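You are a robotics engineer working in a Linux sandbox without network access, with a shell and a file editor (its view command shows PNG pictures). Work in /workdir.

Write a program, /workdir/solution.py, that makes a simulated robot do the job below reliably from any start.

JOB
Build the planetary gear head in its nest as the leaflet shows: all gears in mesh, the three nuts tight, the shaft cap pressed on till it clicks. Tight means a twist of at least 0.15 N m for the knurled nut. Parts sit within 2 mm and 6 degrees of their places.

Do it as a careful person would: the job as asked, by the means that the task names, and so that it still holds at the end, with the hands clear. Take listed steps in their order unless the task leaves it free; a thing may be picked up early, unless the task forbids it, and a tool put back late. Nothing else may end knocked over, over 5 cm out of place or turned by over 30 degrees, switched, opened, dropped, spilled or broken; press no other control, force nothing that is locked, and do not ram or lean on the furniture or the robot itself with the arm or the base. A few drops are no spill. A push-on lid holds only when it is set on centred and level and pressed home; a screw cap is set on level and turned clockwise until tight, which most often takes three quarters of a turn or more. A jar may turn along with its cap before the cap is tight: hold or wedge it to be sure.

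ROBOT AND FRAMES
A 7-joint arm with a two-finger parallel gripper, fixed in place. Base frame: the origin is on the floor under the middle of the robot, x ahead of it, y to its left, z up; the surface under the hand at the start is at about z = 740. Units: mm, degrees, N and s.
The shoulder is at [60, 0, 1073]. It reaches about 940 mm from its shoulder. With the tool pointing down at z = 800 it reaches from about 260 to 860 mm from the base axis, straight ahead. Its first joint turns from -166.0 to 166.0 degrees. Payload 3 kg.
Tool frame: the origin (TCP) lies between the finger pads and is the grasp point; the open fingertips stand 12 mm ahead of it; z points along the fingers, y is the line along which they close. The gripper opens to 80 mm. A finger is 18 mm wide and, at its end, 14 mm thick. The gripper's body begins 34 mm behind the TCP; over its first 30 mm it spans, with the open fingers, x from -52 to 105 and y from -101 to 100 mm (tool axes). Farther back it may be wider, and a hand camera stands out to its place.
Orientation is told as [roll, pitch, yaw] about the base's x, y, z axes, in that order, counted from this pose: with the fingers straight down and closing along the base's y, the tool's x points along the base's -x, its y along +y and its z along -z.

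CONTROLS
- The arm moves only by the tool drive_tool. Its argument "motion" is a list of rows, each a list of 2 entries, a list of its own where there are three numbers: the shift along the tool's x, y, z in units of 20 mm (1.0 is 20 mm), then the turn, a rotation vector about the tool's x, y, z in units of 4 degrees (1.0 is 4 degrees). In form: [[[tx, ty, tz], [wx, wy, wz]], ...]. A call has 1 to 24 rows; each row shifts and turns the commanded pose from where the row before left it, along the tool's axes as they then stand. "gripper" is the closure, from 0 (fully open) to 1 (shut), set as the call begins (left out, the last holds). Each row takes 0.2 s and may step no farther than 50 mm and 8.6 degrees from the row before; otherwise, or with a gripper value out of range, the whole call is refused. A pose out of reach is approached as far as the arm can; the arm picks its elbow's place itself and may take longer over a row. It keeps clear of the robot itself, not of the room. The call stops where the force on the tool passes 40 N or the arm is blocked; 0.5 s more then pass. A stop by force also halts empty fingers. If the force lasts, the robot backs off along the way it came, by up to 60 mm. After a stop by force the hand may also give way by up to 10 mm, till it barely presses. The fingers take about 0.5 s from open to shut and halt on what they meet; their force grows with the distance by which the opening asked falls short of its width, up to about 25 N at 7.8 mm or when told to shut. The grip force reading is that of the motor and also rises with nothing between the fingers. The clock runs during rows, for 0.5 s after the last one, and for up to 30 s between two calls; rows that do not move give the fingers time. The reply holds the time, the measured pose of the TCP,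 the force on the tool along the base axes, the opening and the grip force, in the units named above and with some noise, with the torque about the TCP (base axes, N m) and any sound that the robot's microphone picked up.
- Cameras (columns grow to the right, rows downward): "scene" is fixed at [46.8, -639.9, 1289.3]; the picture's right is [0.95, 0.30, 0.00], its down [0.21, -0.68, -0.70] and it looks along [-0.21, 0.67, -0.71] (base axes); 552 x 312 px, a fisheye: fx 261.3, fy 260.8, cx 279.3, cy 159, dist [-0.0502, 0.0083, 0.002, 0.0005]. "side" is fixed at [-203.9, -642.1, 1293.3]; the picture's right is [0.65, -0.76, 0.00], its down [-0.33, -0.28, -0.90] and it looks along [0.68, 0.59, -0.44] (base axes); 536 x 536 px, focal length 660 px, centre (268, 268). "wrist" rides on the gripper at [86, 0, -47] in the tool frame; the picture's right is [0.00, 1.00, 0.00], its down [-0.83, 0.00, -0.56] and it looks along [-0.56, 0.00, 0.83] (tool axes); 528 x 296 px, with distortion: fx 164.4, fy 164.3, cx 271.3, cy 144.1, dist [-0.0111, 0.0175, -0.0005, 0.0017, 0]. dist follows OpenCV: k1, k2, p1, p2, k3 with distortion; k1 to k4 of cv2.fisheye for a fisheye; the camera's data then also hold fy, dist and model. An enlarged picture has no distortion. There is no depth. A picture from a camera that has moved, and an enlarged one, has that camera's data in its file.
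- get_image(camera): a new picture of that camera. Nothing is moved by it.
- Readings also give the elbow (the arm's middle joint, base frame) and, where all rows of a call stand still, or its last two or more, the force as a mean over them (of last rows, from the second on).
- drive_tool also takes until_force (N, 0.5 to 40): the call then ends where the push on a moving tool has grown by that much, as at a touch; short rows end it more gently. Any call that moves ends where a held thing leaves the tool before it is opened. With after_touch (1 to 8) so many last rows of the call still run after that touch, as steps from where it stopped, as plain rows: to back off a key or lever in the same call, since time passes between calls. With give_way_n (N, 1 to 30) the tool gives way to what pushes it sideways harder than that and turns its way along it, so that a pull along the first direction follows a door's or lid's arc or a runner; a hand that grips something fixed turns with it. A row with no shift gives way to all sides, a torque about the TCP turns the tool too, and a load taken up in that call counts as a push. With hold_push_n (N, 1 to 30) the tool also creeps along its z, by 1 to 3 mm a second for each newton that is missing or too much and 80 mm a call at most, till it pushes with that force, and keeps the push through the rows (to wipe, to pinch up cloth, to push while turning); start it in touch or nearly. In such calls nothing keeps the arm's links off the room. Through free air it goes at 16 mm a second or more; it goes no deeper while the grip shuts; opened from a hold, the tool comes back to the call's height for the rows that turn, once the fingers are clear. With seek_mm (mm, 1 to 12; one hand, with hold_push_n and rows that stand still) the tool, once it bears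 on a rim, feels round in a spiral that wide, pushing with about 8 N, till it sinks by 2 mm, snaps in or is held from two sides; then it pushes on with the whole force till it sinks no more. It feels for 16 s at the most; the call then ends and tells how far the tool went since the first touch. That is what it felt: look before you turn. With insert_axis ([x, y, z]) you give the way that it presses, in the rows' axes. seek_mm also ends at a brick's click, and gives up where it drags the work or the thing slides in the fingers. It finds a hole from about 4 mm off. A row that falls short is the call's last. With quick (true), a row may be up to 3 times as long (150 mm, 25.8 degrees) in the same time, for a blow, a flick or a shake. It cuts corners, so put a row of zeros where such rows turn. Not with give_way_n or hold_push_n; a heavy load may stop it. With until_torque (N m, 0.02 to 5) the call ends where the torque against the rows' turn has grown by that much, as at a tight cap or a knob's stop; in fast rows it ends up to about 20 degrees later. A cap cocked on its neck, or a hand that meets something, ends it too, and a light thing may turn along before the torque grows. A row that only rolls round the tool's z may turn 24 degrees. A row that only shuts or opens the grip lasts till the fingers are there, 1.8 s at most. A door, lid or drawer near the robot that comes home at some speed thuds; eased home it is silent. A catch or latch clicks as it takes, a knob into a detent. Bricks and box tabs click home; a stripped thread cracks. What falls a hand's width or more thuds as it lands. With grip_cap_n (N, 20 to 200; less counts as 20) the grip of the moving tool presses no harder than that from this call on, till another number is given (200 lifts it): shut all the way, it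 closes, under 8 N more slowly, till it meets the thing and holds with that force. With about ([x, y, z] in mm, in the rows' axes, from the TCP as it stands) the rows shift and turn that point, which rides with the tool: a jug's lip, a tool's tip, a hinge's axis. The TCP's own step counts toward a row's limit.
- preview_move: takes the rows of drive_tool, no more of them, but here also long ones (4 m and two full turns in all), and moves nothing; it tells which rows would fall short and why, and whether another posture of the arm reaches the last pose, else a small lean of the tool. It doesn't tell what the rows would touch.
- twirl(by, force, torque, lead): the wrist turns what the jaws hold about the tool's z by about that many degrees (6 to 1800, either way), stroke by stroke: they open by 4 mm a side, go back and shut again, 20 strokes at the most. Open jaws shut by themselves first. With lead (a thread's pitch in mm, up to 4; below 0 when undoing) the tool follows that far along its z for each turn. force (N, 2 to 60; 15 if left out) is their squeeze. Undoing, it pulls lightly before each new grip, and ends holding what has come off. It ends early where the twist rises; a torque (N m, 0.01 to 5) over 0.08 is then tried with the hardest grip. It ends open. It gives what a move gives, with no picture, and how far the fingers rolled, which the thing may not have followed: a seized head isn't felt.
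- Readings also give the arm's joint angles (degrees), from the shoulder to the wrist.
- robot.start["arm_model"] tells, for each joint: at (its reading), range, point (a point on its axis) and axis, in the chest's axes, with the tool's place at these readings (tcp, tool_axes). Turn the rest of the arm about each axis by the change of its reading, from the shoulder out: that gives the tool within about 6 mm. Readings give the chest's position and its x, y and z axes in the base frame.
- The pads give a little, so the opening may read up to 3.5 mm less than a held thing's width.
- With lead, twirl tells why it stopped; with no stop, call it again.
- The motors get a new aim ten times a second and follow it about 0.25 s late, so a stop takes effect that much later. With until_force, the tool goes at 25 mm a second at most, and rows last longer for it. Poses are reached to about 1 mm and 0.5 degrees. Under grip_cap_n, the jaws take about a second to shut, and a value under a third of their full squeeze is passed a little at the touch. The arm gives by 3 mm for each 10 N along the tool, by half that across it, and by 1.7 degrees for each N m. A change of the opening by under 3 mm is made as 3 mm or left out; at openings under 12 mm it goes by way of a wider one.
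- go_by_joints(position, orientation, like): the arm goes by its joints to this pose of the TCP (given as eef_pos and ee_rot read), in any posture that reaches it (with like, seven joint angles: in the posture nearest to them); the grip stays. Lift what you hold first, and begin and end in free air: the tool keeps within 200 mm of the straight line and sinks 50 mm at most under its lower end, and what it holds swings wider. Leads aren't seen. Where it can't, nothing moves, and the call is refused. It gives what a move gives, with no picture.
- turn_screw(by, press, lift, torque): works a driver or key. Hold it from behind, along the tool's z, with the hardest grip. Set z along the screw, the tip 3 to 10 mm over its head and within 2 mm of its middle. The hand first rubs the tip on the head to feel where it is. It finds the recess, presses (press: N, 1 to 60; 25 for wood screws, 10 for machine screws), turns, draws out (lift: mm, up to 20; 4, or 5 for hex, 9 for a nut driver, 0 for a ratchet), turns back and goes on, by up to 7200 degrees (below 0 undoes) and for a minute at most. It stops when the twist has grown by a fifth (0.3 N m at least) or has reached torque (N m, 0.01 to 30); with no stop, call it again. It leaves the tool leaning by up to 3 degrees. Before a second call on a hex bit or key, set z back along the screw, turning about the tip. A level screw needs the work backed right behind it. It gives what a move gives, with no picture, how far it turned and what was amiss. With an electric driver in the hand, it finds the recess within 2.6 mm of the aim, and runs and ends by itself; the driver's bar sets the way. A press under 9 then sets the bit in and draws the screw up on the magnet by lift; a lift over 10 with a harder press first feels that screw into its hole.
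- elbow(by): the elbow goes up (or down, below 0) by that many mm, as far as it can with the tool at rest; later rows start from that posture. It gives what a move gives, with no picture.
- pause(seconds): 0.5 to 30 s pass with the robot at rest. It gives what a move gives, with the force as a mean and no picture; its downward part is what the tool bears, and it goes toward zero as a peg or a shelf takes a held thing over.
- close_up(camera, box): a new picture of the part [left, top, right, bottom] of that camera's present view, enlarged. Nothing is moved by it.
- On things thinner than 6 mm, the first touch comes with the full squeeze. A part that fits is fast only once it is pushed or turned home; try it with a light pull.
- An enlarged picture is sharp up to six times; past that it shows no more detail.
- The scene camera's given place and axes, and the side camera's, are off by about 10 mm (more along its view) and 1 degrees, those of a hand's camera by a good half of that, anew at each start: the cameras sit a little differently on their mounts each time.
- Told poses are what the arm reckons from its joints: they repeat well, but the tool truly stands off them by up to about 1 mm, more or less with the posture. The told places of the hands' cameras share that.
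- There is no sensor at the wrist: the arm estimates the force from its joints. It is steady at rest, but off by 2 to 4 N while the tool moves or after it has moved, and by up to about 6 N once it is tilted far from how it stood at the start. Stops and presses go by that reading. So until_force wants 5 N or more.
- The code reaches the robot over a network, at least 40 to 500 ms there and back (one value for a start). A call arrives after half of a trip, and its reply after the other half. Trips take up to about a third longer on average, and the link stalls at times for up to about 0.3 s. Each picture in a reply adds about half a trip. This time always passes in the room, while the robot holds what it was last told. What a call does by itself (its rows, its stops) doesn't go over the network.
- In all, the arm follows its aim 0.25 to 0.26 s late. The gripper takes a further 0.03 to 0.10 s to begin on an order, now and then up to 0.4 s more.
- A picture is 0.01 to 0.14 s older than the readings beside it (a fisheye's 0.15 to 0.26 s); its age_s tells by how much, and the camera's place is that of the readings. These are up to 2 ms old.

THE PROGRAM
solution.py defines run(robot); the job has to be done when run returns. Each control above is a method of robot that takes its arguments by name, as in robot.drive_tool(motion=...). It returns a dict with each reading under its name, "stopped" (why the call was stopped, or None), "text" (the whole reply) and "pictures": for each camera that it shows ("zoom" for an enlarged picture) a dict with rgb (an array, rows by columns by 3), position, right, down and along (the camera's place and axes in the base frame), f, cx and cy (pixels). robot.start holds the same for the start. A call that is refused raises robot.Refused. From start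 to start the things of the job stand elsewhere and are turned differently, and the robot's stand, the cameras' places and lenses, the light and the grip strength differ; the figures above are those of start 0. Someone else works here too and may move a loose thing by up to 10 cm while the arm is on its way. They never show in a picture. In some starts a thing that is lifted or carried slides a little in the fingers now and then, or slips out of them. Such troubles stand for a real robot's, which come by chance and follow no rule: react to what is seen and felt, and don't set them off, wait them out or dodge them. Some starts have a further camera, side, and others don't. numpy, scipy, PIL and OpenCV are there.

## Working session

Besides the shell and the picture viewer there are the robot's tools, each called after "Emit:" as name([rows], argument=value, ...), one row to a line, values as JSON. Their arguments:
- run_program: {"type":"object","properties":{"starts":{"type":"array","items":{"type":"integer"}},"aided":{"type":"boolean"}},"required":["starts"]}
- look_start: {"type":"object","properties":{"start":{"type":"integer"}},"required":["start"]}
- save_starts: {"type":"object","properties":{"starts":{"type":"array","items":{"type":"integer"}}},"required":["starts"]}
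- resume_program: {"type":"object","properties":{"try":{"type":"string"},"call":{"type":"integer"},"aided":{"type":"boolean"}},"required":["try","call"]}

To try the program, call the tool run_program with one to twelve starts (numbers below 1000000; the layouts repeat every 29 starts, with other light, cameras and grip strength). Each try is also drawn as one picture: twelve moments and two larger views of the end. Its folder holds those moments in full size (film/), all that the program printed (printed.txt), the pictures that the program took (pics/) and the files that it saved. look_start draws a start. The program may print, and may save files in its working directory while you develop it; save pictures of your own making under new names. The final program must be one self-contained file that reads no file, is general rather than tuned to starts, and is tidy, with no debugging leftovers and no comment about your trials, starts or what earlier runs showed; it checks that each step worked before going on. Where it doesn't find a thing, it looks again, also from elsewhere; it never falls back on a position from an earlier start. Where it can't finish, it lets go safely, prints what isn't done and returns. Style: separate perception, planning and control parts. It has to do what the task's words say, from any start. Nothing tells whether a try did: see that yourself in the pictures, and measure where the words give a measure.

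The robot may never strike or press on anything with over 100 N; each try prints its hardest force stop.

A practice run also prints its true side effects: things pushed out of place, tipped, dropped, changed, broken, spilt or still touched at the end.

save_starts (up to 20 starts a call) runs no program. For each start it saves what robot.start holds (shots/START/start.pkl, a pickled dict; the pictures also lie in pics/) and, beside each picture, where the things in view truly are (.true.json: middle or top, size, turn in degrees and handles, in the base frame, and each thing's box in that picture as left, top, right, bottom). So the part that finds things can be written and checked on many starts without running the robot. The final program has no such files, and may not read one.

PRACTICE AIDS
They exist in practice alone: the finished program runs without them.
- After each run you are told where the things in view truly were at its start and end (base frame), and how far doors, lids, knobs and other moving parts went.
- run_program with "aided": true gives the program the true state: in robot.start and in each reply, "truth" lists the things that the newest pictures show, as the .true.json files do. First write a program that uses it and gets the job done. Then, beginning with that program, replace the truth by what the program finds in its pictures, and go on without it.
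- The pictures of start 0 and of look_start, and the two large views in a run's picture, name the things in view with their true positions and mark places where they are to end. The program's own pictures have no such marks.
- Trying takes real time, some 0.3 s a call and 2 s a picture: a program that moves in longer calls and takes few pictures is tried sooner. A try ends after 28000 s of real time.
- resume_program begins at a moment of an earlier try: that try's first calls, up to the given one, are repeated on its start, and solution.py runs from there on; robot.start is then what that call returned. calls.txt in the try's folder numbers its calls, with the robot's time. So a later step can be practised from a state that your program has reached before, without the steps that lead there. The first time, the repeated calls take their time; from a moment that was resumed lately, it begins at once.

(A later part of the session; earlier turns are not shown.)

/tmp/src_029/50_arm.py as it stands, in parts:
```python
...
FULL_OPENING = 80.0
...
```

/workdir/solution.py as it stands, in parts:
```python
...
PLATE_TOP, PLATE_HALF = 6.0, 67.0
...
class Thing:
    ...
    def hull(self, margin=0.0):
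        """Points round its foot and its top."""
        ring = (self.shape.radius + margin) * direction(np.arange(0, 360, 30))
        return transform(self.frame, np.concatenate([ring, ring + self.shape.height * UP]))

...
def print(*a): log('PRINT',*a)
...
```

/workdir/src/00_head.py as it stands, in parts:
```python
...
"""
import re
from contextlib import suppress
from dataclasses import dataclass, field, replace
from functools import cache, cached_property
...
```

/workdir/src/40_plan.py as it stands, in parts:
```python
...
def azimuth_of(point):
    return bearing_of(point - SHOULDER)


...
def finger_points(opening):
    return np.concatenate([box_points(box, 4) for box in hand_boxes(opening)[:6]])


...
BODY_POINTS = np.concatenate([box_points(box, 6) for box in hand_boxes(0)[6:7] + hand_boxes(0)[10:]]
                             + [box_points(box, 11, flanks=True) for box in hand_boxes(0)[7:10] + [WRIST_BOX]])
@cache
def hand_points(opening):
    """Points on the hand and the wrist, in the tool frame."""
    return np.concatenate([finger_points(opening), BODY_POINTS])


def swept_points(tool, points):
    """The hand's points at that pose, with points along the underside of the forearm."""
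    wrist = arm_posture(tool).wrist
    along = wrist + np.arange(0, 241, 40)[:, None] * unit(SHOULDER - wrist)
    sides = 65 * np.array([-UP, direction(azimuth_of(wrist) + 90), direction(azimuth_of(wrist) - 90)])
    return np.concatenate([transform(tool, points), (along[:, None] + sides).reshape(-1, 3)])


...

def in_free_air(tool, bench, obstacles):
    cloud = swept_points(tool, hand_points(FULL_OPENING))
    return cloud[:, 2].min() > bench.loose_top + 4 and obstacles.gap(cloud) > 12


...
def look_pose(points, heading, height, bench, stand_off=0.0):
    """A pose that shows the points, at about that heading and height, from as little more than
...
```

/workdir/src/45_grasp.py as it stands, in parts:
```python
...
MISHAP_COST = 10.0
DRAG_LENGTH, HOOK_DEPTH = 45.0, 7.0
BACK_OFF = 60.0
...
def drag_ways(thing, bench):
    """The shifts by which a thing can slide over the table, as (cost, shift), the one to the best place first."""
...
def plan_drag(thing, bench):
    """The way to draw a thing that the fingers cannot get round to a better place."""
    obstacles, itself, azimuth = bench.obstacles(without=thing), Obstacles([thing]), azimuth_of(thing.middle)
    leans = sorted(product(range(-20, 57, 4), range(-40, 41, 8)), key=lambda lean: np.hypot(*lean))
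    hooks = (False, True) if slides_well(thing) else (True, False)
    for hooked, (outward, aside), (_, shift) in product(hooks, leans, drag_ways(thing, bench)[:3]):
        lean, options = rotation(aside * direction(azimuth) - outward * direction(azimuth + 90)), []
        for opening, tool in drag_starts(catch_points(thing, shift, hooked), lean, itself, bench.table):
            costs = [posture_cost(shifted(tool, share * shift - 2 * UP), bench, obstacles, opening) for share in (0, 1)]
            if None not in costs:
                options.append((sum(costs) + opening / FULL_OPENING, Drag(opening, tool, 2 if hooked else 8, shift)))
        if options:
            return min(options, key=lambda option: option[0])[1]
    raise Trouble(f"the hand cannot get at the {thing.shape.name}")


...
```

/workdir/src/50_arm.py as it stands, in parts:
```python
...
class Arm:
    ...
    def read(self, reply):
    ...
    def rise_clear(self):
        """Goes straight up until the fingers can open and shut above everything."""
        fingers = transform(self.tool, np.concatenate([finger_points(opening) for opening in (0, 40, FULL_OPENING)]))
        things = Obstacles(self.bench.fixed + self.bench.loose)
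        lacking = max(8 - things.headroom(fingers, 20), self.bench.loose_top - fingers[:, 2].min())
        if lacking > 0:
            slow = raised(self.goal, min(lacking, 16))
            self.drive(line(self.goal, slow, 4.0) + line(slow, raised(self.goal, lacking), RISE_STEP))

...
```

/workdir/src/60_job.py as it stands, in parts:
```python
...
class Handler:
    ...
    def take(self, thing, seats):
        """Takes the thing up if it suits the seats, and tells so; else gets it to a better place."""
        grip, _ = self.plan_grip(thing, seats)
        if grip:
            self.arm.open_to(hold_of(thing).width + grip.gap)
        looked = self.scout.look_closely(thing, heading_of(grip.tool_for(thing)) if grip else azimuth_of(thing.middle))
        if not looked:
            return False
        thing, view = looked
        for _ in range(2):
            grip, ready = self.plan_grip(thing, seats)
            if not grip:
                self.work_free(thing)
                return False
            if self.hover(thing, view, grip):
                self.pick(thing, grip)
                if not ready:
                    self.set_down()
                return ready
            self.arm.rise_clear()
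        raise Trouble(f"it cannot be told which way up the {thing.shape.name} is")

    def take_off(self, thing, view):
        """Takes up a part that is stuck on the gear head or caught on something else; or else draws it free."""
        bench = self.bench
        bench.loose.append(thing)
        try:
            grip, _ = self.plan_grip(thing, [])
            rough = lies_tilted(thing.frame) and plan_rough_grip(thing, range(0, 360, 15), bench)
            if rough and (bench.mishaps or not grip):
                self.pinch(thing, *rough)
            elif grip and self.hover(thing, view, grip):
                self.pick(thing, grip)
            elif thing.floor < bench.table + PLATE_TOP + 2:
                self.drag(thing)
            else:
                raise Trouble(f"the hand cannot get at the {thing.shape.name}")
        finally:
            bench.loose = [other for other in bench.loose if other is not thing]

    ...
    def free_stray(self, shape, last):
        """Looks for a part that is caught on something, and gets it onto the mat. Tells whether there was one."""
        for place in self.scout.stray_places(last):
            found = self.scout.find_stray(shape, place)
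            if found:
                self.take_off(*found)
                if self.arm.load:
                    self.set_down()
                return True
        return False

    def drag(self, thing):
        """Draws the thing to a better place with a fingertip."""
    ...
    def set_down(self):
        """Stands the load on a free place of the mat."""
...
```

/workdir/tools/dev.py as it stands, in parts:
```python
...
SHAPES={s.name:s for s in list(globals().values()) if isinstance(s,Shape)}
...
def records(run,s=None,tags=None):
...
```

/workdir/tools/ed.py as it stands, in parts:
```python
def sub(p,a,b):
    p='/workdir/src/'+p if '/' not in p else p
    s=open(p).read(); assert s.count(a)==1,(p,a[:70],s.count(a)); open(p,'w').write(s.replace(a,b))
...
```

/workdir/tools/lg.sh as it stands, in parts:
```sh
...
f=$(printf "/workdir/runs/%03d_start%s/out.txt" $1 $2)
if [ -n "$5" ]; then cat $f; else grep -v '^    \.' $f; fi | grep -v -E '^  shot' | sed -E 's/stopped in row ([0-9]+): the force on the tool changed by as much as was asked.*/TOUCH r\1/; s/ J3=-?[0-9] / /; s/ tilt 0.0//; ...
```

```bash
cd /workdir; for s in 1 6 9 10 12 16 17 18 19 20 22 25; do echo "== $s"; grep -E "^DROP|ASKEW|scores|^PRINT|^END|Traceback|Error|^> (pinch|drag|take_off)" runs/043_start$s/out.txt 2>/dev/null | grep -v "test drop" | cut -c1-150 | awk '!seen[$0]++' | head -34; done
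```

```text
== 1
DROP output flange [-34.01 -23.6 ]
  ASKEW output flange None None real 1046
  scores [0.06 0.04 0.03 0.03 0.02]
  ASKEW output flange [-86.20 -3.91 -16.49] yaw -109.2 tilt 27.6 [255.83 319.12 790.13] real 1428
  scores [0.57 0.57 0.57 0.57 0.57 0.57]
> take_off output flange [266.42 332.18 758.01] yaw -64.2 tilt 27.6 view
DROP bearing [-29.03  35.35]
DROP output carrier [-12.35  -7.4 ]
  ASKEW output carrier None None real 3063
  scores []
  ASKEW output carrier None None real 4326
PRINT Stopped: no output carrier is to be seen. Not built in: output carrier, tall ring gear, steel planet gear, steel planet gear, steel planet gear,
END real 4345 cpu 1292
== 6
DROP bearing [41.01  0.71]
DROP output carrier [ 14.33 -12.26]
  ASKEW output carrier None None real 1956
  scores []
  ASKEW output carrier None None real 3219
  scores [0.32 0.32 0.29 0.22 0.22 0.22]
  ASKEW output carrier None None real 3836
  scores [0.11 0.11 0.11 0.1  0.09 0.09]
  ASKEW output carrier None None real 8408
  scores [0.13 0.13 0.13 0.12 0.11 0.11]
  ASKEW output carrier None None real 8800
PRINT Stopped: no output carrier is to be seen. Not built in: output carrier, tall ring gear, steel planet gear, steel planet gear, steel planet gear,
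END real 8819 cpu 3447
== 9
DROP steel planet gear [ -0.44 -46.39]
  ASKEW steel planet gear None None real 1095
  scores [0.26 0.26 0.26 0.25 0.25 0.24]
  ASKEW steel planet gear None None real 1216
  scores [0.26 0.25 0.19 0.17 0.16 0.16]
  ASKEW steel planet gear None None real 1794
  scores [0.4  0.32 0.32 0.31 0.31 0.22]
PRINT Stopped: no steel planet gear is to be seen. Not built in: steel planet gear, stage carrier, short ring gear, nylon planet gear, nylon planet ge
END real 1809 cpu 273
== 10
PRINT Trying again, as the steel planet gear slipped out of the fingers.
DROP stage carrier [ 4.37 -9.93]
  ASKEW stage carrier [-0.01 -2.95 36.08] yaw -123.8 tilt 21.9 [290.91 434.17 825.03] real 2257
  scores [0.58 0.58 0.58 0.58 0.58 0.58]
> take_off stage carrier [292.50 428.97 811.48] yaw -78.9 tilt 21.9 view
PRINT Trying again, as the stage carrier has turned in the fingers.
DROP short ring gear [  5.67 -13.55]
PRINT Trying again, as the short ring gear slipped out of the fingers.
DROP nylon planet gear [-4.77  9.09]
  ASKEW nylon planet gear [6.04 7.90 45.65] yaw 77.8 tilt 0.5 [289.08 440.97 827.04] real 2872
  scores [0.66 0.66 0.66 0.66 0.66 0.66]
> take_off nylon planet gear [289.12 440.93 821.05] yaw 122.7 tilt 0.5 view
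PRINT Trying again, as the hand cannot get at the nylon planet gear.
  ASKEW nylon planet gear [6.27 7.58 45.37] yaw 169.5 tilt 2.1 [289.3  440.81 826.77] real 3071
  scores [0.68 0.68 0.68 0.68 0.68 0.68]
> take_off nylon planet gear [289.51 440.87 820.77] yaw -145.5 tilt 2.1 view
  ASKEW nylon planet gear [5.97 7.48 45.21] yaw 129.8 tilt 0.9 [289.27 440.6  826.61] real 3253
  scores [0.69 0.69 0.69 0.69 0.69 0.69]
> take_off nylon planet gear [289.36 440.58 820.61] yaw 174.7 tilt 0.9 view
  ASKEW nylon planet gear [6.25 7.66 45.21] yaw -129.5 tilt 0.8 [289.35 440.91 826.6 ] real 3426
  scores [0.65 0.65 0.65 0.65 0.65 0.65]
> take_off nylon planet gear [289.44 440.91 820.61] yaw -84.5 tilt 0.8 view
  ASKEW nylon planet gear None None real 3611
  scores [0.25 0.25 0.25 0.24 0.2  0.18]
  ASKEW nylon planet gear [5.95 7.53 45.25] yaw 71.6 tilt 0.3 [289.29 440.62 826.65] real 3830
> take_off nylon planet gear [289.31 440.60 820.65] yaw 116.5 tilt 0.3 view
PRINT Stopped: the nylon planet gear did not go in. Not built in: nylon planet gear, nylon planet gear, nylon planet gear, input pinion, input flange,
END real 3859 cpu 882
== 12
DROP steel planet gear [19.48 29.55]
  ASKEW steel planet gear [20.92 29.80 39.56] yaw -146.5 tilt 6.6 [481.01  29.02 820.22] real 1073
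  scores [0.66 0.66 0.66 0.66 0.66 0.66]
> take_off steel planet gear [481.69 29.13 814.26] yaw -146.6 tilt 6.6 view
DROP steel planet gear [27.1  29.59]
DROP steel planet gear [11.22 -9.99]
  ASKEW steel planet gear None None real 1495
  scores [0.17 0.17 0.17 0.16 0.16 0.16]
  ASKEW steel planet gear None None real 2069
  scores [0.18 0.18 0.18 0.18 0.18 0.17]
PRINT Stopped: no steel planet gear is to be seen. Not built in: steel planet gear, stage carrier, short ring gear, nylon planet gear, nylon planet ge
END real 2084 cpu 305
== 16
DROP steel planet gear [  7.75 -41.15]
PRINT Trying again, as the arm did not get where it should (out of reach).
DROP steel planet gear [ -8.82 -10.33]
  ASKEW steel planet gear None None real 1816
  scores [0.43 0.42 0.37 0.36 0.32 0.3 ]
  ASKEW steel planet gear [-56.02 5.18 8.48] yaw 0.3 tilt 79.3 [410.     4.74 783.89] real 2002
  scores [0.53 0.48 0.47 0.44 0.44 0.42]
> take_off steel planet gear [404.11 5.03 782.78] yaw 0.4 tilt 79.3 view
PRINT Trying again, as the steel planet gear is not where it was just now.
  ASKEW steel planet gear [-11.02 -0.83 34.30] yaw -114.9 tilt 39.1 [446.75  -3.85 813.26] real 2219
  scores [0.62 0.62 0.62 0.62 0.61 0.61]
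> take_off steel planet gear [449.12 -0.90 808.60] yaw -114.8 tilt 39.1 view
PRINT Trying again, as the fingers did not get hold of the steel planet gear.
  ASKEW steel planet gear [-14.38 -11.03 27.48] yaw -10.7 tilt 0.2 [445.79 -11.09 807.78] real 2415
  scores [0.64 0.63 0.63 0.63 0.63 0.63]
> take_off steel planet gear [445.78 -11.10 801.78] yaw -10.6 tilt 0.2 view
PRINT Trying again, as the hand cannot get at the steel planet gear.
  ASKEW steel planet gear [-14.10 -11.05 27.90] yaw -176.6 tilt 2.3 [445.84 -11.04 808.2 ] real 2603
  scores [0.65 0.64 0.64 0.64 0.64 0.64]
> take_off steel planet gear [446.06 -11.13 802.20] yaw -176.5 tilt 2.3 view
  ASKEW steel planet gear [-14.05 -11.20 27.28] yaw 116.5 tilt 2.7 [445.9  -11.08 807.57] real 2843
  scores [0.66 0.66 0.66 0.66 0.66 0.66]
> take_off steel planet gear [446.11 -11.27 801.58] yaw 116.6 tilt 2.7 view
PRINT Stopped: the steel planet gear did not go in. Not built in: steel planet gear, stage carrier, short ring gear, nylon planet gear, nylon planet g
END real 2867 cpu 460
== 17
DROP stage carrier [-40.98  11.52]
  ASKEW stage carrier None None real 2236
  scores [0.1  0.08 0.07 0.07]
  ASKEW stage carrier None None real 3759
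  scores [0.08 0.08 0.06 0.05 0.04 0.04]
PRINT Stopped: no stage carrier is to be seen. Not built in: stage carrier, short ring gear, nylon planet gear, nylon planet gear, nylon planet gear, 
END real 3784 cpu 934
== 18
PRINT Trying again, as the output flange slipped out of the fingers.
PRINT Trying again, as the steel planet gear slipped out of the fingers.
DROP input flange [-10.79  14.  ]
PRINT Trying again, as the input flange slipped out of the fingers.
  ASKEW input flange [34.61 40.14 7.70] yaw 113.6 tilt 68.8 [427.24 492.24 785.29] real 3222
  scores [0.5  0.28 0.26 0.26 0.25 0.22]
> take_off input flange [427.22 484.04 782.10] yaw 158.7 tilt 68.8 view
> drag input flange [427.22 484.04 782.10] yaw 158.7 tilt 68.8
== 19
PRINT Trying again, as the output flange does not slide into its place.
DROP nylon planet gear [-16.9   21.87]
  ASKEW nylon planet gear [8.20 11.95 51.08] yaw 109.8 tilt 34.6 [390.66 338.85 830.42] real 1740
  scores [0.57 0.57 0.57 0.57 0.57 0.57]
> take_off nylon planet gear [394.02 339.38 825.48] yaw 154.9 tilt 34.6 view
PRINT Trying again, as the hand cannot get at the nylon planet gear.
  ASKEW nylon planet gear [8.67 12.04 51.43] yaw 169.0 tilt 36.1 [390.84 339.03 830.68] real 1965
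  scores [0.59 0.58 0.58 0.58 0.58 0.58]
> take_off nylon planet gear [394.29 339.78 825.83] yaw -145.9 tilt 36.1 view
  ASKEW nylon planet gear [8.70 12.04 50.80] yaw 154.3 tilt 36.4 [390.83 339.07 830.03] real 2207
  scores [0.55 0.55 0.55 0.54 0.54 0.54]
> take_off nylon planet gear [394.31 339.80 825.20] yaw -160.7 tilt 36.4 view
  ASKEW nylon planet gear [8.63 12.04 51.32] yaw 169.1 tilt 36.4 [390.77 339.02 830.55] real 2407
  scores [0.57 0.57 0.57 0.57 0.57 0.56]
> take_off nylon planet gear [394.26 339.75 825.72] yaw -145.9 tilt 36.4 view
  ASKEW nylon planet gear None None real 2595
  scores [0.22 0.21 0.21 0.2  0.2  0.2 ]
  ASKEW nylon planet gear [8.65 12.21 51.31] yaw 138.7 tilt 36.5 [390.69 339.01 830.53] real 2832
  scores [0.58 0.58 0.58 0.58 0.58 0.58]
> take_off nylon planet gear [394.16 339.88 825.71] yaw -176.3 tilt 36.5 view
PRINT Stopped: the nylon planet gear did not go in. Not built in: nylon planet gear, nylon planet gear, input pinion, input flange, knurled nut, knurl
END real 2869 cpu 464
== 20
PRINT Trying again, as the fingers met something on their way to the bearing.
PRINT Trying again, as the input pinion is not where it was just now.
DROP knurled nut [ 4.86 27.74]
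DROP knurled nut [-24.94  39.47]
  ASKEW knurled nut [-25.01 40.16 83.05] yaw 153.6 tilt 4.4 [535.22 139.97 865.83] real 3768
  scores [0.6  0.6  0.6  0.59 0.59 0.59]
> take_off knurled nut [535.84 139.94 857.85] yaw 153.6 tilt 4.4 view
PRINT Stopped: time. Not built in: bearing, shaft cap.
END real 4477 cpu 303
== 22
PRINT Trying again, as the steel planet gear is not where it was just now.
DROP input flange [41.88  4.58]
DROP knurled nut [16.19 11.04]
  ASKEW knurled nut [23.41 -7.49 75.62] yaw -8.4 tilt 88.3 [353.3  412.52 850.65] real 2223
  scores [0.47 0.47 0.47 0.47 0.47 0.46]
> take_off knurled nut [347.04 407.55 850.42] yaw 36.7 tilt 88.3 view
DROP knurled nut [ 27.13 -27.24]
  ASKEW knurled nut None None real 2999
  scores [0.4  0.4  0.4  0.34 0.29 0.29]
  ASKEW knurled nut None None real 4131
  scores [0.29 0.29 0.23 0.23 0.22 0.19]
PRINT Stopped: no knurled nut is to be seen. Not built in: knurled nut, bearing, shaft cap.
END real 4153 cpu 478
== 25
PRINT Trying again, as the bearing is not where it was just now.
DROP knurled nut [13.   22.31]
DROP knurled nut [ 14.19 -10.19]
  ASKEW knurled nut [3.04 -16.51 75.72] yaw -128.7 tilt 2.1 [409.49 315.53 857.82] real 2428
  scores [0.74 0.74 0.74 0.74 0.74 0.74]
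> take_off knurled nut [409.22 315.42 849.82] yaw -83.7 tilt 2.1 view
DROP knurled nut [-23.76 -24.79]
  ASKEW knurled nut [-33.03 -0.89 65.81] yaw 13.3 tilt 1.1 [372.74 301.12 847.91] real 3245
  scores [0.73 0.73 0.73 0.73 0.73 0.73]
> take_off knurled nut [372.67 300.98 839.91] yaw 58.3 tilt 1.1 view
DROP bearing [ 8.07 14.57]
  ASKEW bearing [95.28 119.06 -29.77] yaw 170.0 tilt 16.2 [377.72 475.54 749.04] real 4005
  scores [0.85 0.85 0.85 0.85 0.85 0.85]
> take_off bearing [378.68 476.52 744.33] yaw -145.0 tilt 16.2 view
> pinch bearing [378.68 476.52 744.33] yaw -145.0 tilt 16.2 42 [377.71 476.65 757.93] yaw -89.1 tilt 180.0
DROP shaft cap [ 2.07 29.26]
  ASKEW shaft cap [21.43 18.80 66.41] yaw 169.3 tilt 0.9 [397.29 353.29 847.36] real 4537
> take_off shaft cap [397.28 353.40 840.51] yaw -145.7 tilt 0.9 view
PRINT Trying again, as the hand cannot get at the shaft cap.
  ASKEW shaft cap [21.29 18.85 66.50] yaw -113.7 tilt 0.7 [397.18 353.27 847.45] real 4815
  scores [0.7 0.7 0.7 0.7 0.7 0.7]
> take_off shaft cap [397.14 353.34 840.60] yaw -68.7 tilt 0.7 view
  ASKEW shaft cap [21.29 18.70 66.42] yaw -45.0 tilt 0.7 [397.29 353.15 847.37] real 5069
> take_off shaft cap [397.25 353.23 840.52] yaw 0.0 tilt 0.7 view
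  ASKEW shaft cap [21.08 18.85 66.18] yaw -129.5 tilt 0.8 [397.06 353.12 847.13] real 5312
> take_off shaft cap [396.99 353.19 840.28] yaw -84.5 tilt 0.8 view
  ASKEW shaft cap [21.31 18.73 66.33] yaw 13.3 tilt 0.4 [397.24 353.23 847.28] real 5543
  scores [0.54 0.54 0.54 0.54 0.54 0.54]
> take_off shaft cap [397.25 353.27 840.43] yaw 58.2 tilt 0.4 view
PRINT Stopped: the shaft cap did not go in. Not built in: shaft cap.
END real 5667 cpu 1367
```

```bash
cd /workdir; echo "--18"; tail -6 runs/043_start18/out.txt | cut -c1-200; for s in 1 10 16 17 19 20; do echo "-- $s"; grep -n -B3 -E "passe[sd] 40|40 N|over the limit|stopped in row [0-9]+: (the force on the tool (passed|rose|went)|force)" runs/043_start$s/out.txt | grep -v shot | cut -c1-230 | head -5; done
```

```text
--18
  shot 122 askew
  shot 123 askew
  scores [0.5  0.28 0.26 0.26 0.25 0.22]
> take_off input flange [427.22 484.04 782.10] yaw 158.7 tilt 68.8 view
  plan (None, False) None
> drag input flange [427.22 484.04 782.10] yaw 158.7 tilt 68.8
-- 1
375-     tips 25.9 
376-   #278 drive n22 hold_=28 t616 [325.2 394.1 807.3] [-0.1 -0.2 104.6] F[-2 -2 28] w14.6 g0 J3=11 J7=-41 
377-     tips 20.8 
378:   #279 drive n5 hold_=3 t618 [325.6 394.2 807.4] [0.1 -0.1 104.7] F[1 1 -2] w14.6 g0 J3=11 J7=-42 stopped in row 4: the force on the tool passed its limit at 40 N (the readings are from after the stop); the commanded pose is 
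-- 10
160-     tips 25.8 
161-   #127 drive n22 hold_=28 t288 [291.0 429.5 808.0] [-0.1 -0.2 105.1] F[-3 -3 28] w14.8 g0 J3=6 J7=-40 
162-     tips 20.6 
163:   #128 drive n5 hold_=3 t289 [290.6 428.5 808.6] [-0.1 0.0 105.1] F[0 0 0] w14.8 g0 J3=6 J7=-39 stopped in row 3: the force on the tool passed its limit at 40 N (the readings are from after the stop); the commanded pose is no
-- 16
339-   #235 drive n1 gripp=0.575 t554 [473.1 -16.2 986.5] [-0.2 19.8 78.9] F[-2 0 3] w33.8 g0 J3=-12 J7=-57 
340-> look_closely steel planet gear [478.00 -89.79 740.30] yaw -0.0 tilt 0.0 90.00
341-    .236 drive n6  t556 [518.4 -19.5 986.9] [0.0 0.1 60.0] F[-1 1 2] w33.8 g0 J3=-18 J7=-60 
342:   #237 drive n16  t559 [518.1 -19.4 858.9] [0.0 0.1 60.1] F[-2 0 2] w33.8 g0 J3=-17 J7=-66 stopped in row 15: the force on the tool passed its limit at 40 N (the readings are from after the stop); the commanded pose is now th
-- 17
166-    .137 drive n6  t280 [460.2 48.3 819.5] [0.1 0.1 59.7] F[0 0 -1] w15.3 g0 J3=10 J7=-49 
167-   #138 drive n10 until=6 t282 [460.3 48.7 812.7] [0.1 0.1 59.7] F[-1 0 0] w15.3 g0 J3=9 J7=-48 stopped in row 7: the force on the tool changed by as much as was asked; the commanded pose now lies on the row's line, as far alo
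168-     tips 26.2 
169:   #139 drive n22 hold_=28 t283 [460.2 48.6 807.6] [-0.3 -0.2 59.8] F[-2 0 24] w15.3 g0 J3=9 J7=-48 stopped in row 6: the force on the tool passed its limit at 40 N (the readings are from after the stop); the commanded pose is
-- 19
109-    .96 drive n2  t231 [409.4 281.9 856.0] [0.2 0.0 104.6] F[5 -3 14] w5.4 g29 J3=6 J7=-65 
110-  held output flange [-35.08   0.07  79.63] change [ 9.88  0.71 17.41] [-0.31  9.76  0.39] score 0.18 
112:   #98 drive n4  t233 [407.7 282.1 847.7] [0.6 0.2 104.7] F[1 0 1] w5.7 g29 J3=6 J7=-64 stopped in row 4: the force on the tool passed its limit at 40 N (the readings are from after the stop); the commanded pose is now the mea
-- 20
187-    .142 drive n13  t346 [563.0 100.0 819.9] [-0.1 0.2 0.1] F[-1 -1 0] w15.6 g0 J3=-7 J7=7 
188-   #143 drive n10 until=6 t349 [563.2 99.9 813.2] [-0.1 0.2 0.1] F[-2 0 1] w15.6 g0 J3=-7 J7=7 stopped in row 7: the force on the tool changed by as much as was asked; the commanded pose now lies on the row's line, as far alon
189-     tips 26.4 
190:   #144 drive n22 hold_=28 t351 [563.2 99.9 808.4] [0.0 0.0 0.1] F[-2 -1 0] w15.6 g0 J3=-7 J7=7 stopped in row 5: the force on the tool passed its limit at 40 N (the readings are from after the stop); the commanded pose is now
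```

```bash
cd /workdir; f(){ n=$(grep -n -m1 "$2" runs/043_start$1/out.txt | cut -d: -f1); echo "=== $1"; sed -n "$((n-$3)),$((n+$4))p" runs/043_start$1/out.txt | grep -v shot | sed -E 's/stopped in row ([0-9]+): the force on the tool changed by as much as was asked.*/TOUCH r\1/' | cut -c1-200; }; f 16 "PRINT Trying again, as the arm did not" 12 1; f 20 "PRINT Trying again, as the fingers met" 12 8; f 19 "PRINT Trying again, as the output flange does not" 22 1
```

```text
=== 16
  identify scan [ 259.11 -145.44] -> steel planet gear [277.50 -145.50 752.23] yaw 105.9 tilt 90.5
  identify scan [ 288.07 -134.68] -> None
  plan (grip(90.0, 0.0) lean 8 gap 10, False) heading 90
   #235 drive n1 gripp=0.575 t554 [473.1 -16.2 986.5] [-0.2 19.8 78.9] F[-2 0 3] w33.8 g0 J3=-12 J7=-57 
> look_closely steel planet gear [478.00 -89.79 740.30] yaw -0.0 tilt 0.0 90.00
    .236 drive n6  t556 [518.4 -19.5 986.9] [0.0 0.1 60.0] F[-1 1 2] w33.8 g0 J3=-18 J7=-60 
   #237 drive n16  t559 [518.1 -19.4 858.9] [0.0 0.1 60.1] F[-2 0 2] w33.8 g0 J3=-17 J7=-66 stopped in row 15: the force on the tool passed its limit at 40 N (the readings are from after the stop); th
    .238 drive n3  t561 [519.1 -19.9 871.1] [0.0 0.2 60.1] F[-1 1 1] w33.8 g0 J3=-17 J7=-65 
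    .239 drive n4  t563 [519.6 -19.6 858.2] [0.9 -0.7 60.4] F[-9 0 38] w34.9 g4 J3=-16 J7=-69 
! look_closely the arm did not get where it should (out of reach)
PRINT Trying again, as the arm did not get where it should (out of reach).
> recover steel planet gear/1 the arm did not get where it should (out of reach)
=== 20
  plan (grip(60.0, -2.0) lean 0 gap 10, True) heading 60
> hover bearing [554.68 194.89 740.80] yaw 0.0 tilt 0.0 view grip(60.0, -2.0) lean 0 gap 10
    .109 drive n5  t283 [553.7 192.8 843.6] [0.0 -0.1 59.9] F[-1 1 -1] w41.8 g0 J3=-12 J7=-44 
    .110 drive n9  t285 [553.7 193.1 769.5] [0.0 0.0 59.8] F[0 1 -1] w41.8 g0 J3=-9 J7=-47 
  measure [554.61 194.91 740.63] yaw -0.0 tilt 0.0 moved [-0.06  0.02 -0.17] score 0.80
> pick bearing [554.61 194.91 740.63] yaw -0.0 tilt 0.0 grip(60.0, -2.0) lean 0 gap 10
    .112 drive n2  t287 [553.6 193.2 767.5] [0.0 0.0 59.8] F[1 0 0] w41.8 g0 J3=-9 J7=-48 
   #113 drive n3 until=8 t289 [554.1 192.9 759.0] [0.0 0.1 59.8] F[0 -1 1] w41.8 g0 J3=-9 J7=-48 TOUCH r3
     tips -27.8 
! pick the fingers met something on their way to the bearing
PRINT Trying again, as the fingers met something on their way to the bearing.
> recover bearing/0 the fingers met something on their way to the bearing
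    .114 drive n7  t291 [553.2 193.2 822.3] [0.0 0.0 59.8] F[-1 1 1] w41.8 g0 J3=-11 J7=-45 
  plan (grip(285.0, 2.0) lean 0 gap 10, True) heading -75
> look_closely bearing [554.61 194.91 740.63] yaw -0.0 tilt 0.0 -75.00
    .115 drive n23  t297 [575.5 116.7 871.4] [0.2 0.4 -75.1] F[-1 -1 0] w41.8 g0 J3=-36 J7=74 
   #116 elbow n0 by=200 t298 [575.9 116.7 871.0] [0.1 0.3 -75.0] F[-1 -1 1] w41.8 g0 J3=-19 J7=80 out of reach, approached as far as the arm can: row 1
    .117 drive n4  t300 [575.0 116.4 844.4] [-0.1 -0.1 -75.0] F[-1 0 0] w41.8 g0 J3=-18 J7=79 
  identify look_closely [554.85 195.06] -> bearing [554.38 194.69 740.63] yaw -0.0 tilt 0.0
=== 19
    .121 drive n6  t279 [409.8 283.1 847.7] [-0.2 -0.4 104.9] F[5 -1 17] w5.7 g29 J3=8 J7=-64 
    .122 drive n6  t281 [409.5 282.7 847.7] [-0.4 -0.6 104.9] F[6 1 20] w5.7 g29 J3=8 J7=-64 
    .123 drive n6  t283 [409.2 282.3 847.8] [-0.5 -0.6 104.9] F[9 0 22] w5.7 g29 J3=8 J7=-64 
    .124 drive n6  t285 [409.1 282.2 847.8] [-0.6 -0.6 104.8] F[9 0 24] w5.7 g29 J3=8 J7=-64 
    .125 drive n6  t287 [409.0 282.0 847.8] [-0.7 -0.6 104.8] F[8 1 30] w5.7 g29 J3=8 J7=-64 
    .126 drive n6  t289 [408.8 281.8 847.8] [-0.8 -0.6 104.8] F[8 1 32] w5.7 g29 J3=8 J7=-64 
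   #127 drive n10 until=7 t290 [409.1 282.3 847.7] [-0.5 -0.3 104.8] F[1 0 2] w5.7 g29 J3=8 J7=-64 TOUCH r4
     tips 61.3 load [2.30 -0.52 11.33] yaw -0.1 tilt 0.9
   #128 drive n24 hold_=8 t296 [409.4 282.8 847.6] [-0.5 -0.6 104.7] F[0 3 7] w5.7 g29 J3=8 J7=-64 
     tips 61.2 load [3.09 -0.14 11.46] yaw -0.2 tilt 1.1
   #129 drive n9 until=7 t297 [409.6 282.8 847.8] [-0.4 -0.4 104.7] F[-1 1 1] w5.7 g29 J3=8 J7=-64 TOUCH r4
     tips 61.4 load [3.03 -0.41 11.50] yaw -0.2 tilt 0.9
   #130 drive n24 hold_=8 t302 [409.6 283.0 847.7] [-0.4 -0.4 104.7] F[1 -1 6] w5.7 g30 J3=8 J7=-64 
     tips 61.3 load [3.17 -0.27 11.40] yaw -0.2 tilt 0.9
   #131 drive n9 until=7 t304 [409.9 283.1 847.8] [-0.3 -0.4 104.6] F[0 2 1] w5.7 g29 J3=8 J7=-64 TOUCH r4
     tips 61.4 load [3.43 -0.40 11.50] yaw -0.3 tilt 0.8
   #132 drive n24 hold_=8 t309 [409.9 282.7 847.6] [-0.2 -0.5 104.5] F[0 1 7] w5.7 g30 J3=9 J7=-64 
     tips 61.2 load [3.18 -0.57 11.38] yaw -0.4 tilt 0.8
   #133 drive n9 until=7 t311 [410.3 283.2 847.7] [-0.4 -0.5 104.5] F[1 1 1] w5.7 g29 J3=9 J7=-64 TOUCH r4
     tips 61.3 load [4.00 -0.61 11.48] yaw -0.4 tilt 0.9
    .134 drive n1  t312 [410.3 283.2 847.7] [-0.3 -0.5 104.5] F[1 0 2] w5.7 g29 J3=9 J7=-64 
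! insert the output flange does not slide into its place
PRINT Trying again, as the output flange does not slide into its place.
> recover output flange/0 the output flange does not slide into its place
```

```bash
cd /workdir; python3 - <<'E'
exec(open('/workdir/tools/ed.py').read())
sub('40_plan.py','''

@cache
def hand_points(''','''FINGER_SWEEP = np.concatenate([finger_points(opening) for opening in (0, FULL_OPENING / 2, FULL_OPENING)])


@cache
def hand_points(''')
sub('40_plan.py','''def in_free_air(tool, bench, obstacles):
    cloud = swept_points(tool, hand_points(FULL_OPENING))
''','''def in_free_air(tool, bench, obstacles):
    """Whether the hand is well clear of everything at that pose, however far it is open."""
    cloud = swept_points(tool, np.concatenate([FINGER_SWEEP, BODY_POINTS]))
''')
sub('50_arm.py','np.concatenate([finger_points(opening) for opening in (0, 40, FULL_OPENING)]))','FINGER_SWEEP)')
sub('00_head.py','import re\n','import re\nimport time\n')
sub('45_grasp.py','DRAG_LENGTH, HOOK_DEPTH = 45.0, 7.0','DRAG_LENGTH, HOOK_DEPTH, DRAG_PLANNING_TIME = 45.0, 7.0, 600.0')
sub('45_grasp.py','''    for hooked, (outward, aside), (_, shift) in product(hooks, leans, drag_ways(thing, bench)[:3]):
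''','''    deadline = time.process_time() + DRAG_PLANNING_TIME
    for hooked, (outward, aside), (_, shift) in product(hooks, leans, drag_ways(thing, bench)[:3]):
        if time.process_time() > deadline:
            break
''')
sub('60_job.py','''            elif thing.floor < bench.table + PLATE_TOP + 2:
                self.drag(thing)
''','')
sub('60_job.py','''caught on something else; or else draws it free."""''','''caught on something else."""''')
sub('60_job.py','''                if self.arm.load:
                    self.set_down()
                return True''','''                self.set_down()
                return True''')
sub('60_job.py','''and gets it onto the mat. Tells''','''and sets it down on the mat. Tells''')
E
grep -n -B4 -A3 "^FINGER_SWEEP" src/40_plan.py
cat > /tmp/t.py <<'E'
exec(open('/workdir/tools/dev.py').read())
n=bad=0; t0=time.time()
for run,s in ((41,233),(41,237),(41,240),(41,247),(43,16),(43,25)):
    try: recs=[r for r in records(run,s,['measure'])]
    except Exception as e: print(run,s,'no records'); continue
    for r in recs[::2]:
        b=r.bench; t=Thing(SHAPES[r.extra[0]],r.extra[1]); n+=1
        try: look_pose(t.hull(),azimuth_of(t.middle),max(150,t.top-b.table+120),b)
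        except Trouble: bad+=1; print(run,s,t.shape.name,'NO LOOK')
print(n,bad,time.time()-t0)
E
timeout 150 python3 /tmp/t.py; python3 tools/build.py; awk 'length>120' solution.py; grep -n -i -E "debug|trial|run 0|start [0-9]|open\(|pickle|truth" solution.py; cp -r src old/src_h; cp solution.py old/solution_h.py
```

```text
104-
105-WRIST_BOX = ((-55, 55), (-55, 55), (-290, -130))
106-BODY_POINTS = np.concatenate([box_points(box, 6) for box in hand_boxes(0)[6:7] + hand_boxes(0)[10:]]
107-                             + [box_points(box, 11, flanks=True) for box in hand_boxes(0)[7:10] + [WRIST_BOX]])
108:FINGER_SWEEP = np.concatenate([finger_points(opening) for opening in (0, FULL_OPENING / 2, FULL_OPENING)])
109-
110-
111-@cache
70 0 2.039374589920044
built 2847 lines
```

```bash
cd /workdir; wc -l solution.py; python3 -c "import ast;ast.parse(open('solution.py').read());print('ok')"; diff solution.py old/solution_h.py && echo same; ls runs | tail -5
```

```text
2847 solution.py
ok
same
043_start20
043_start22
043_start25
043_start6
043_start9
```

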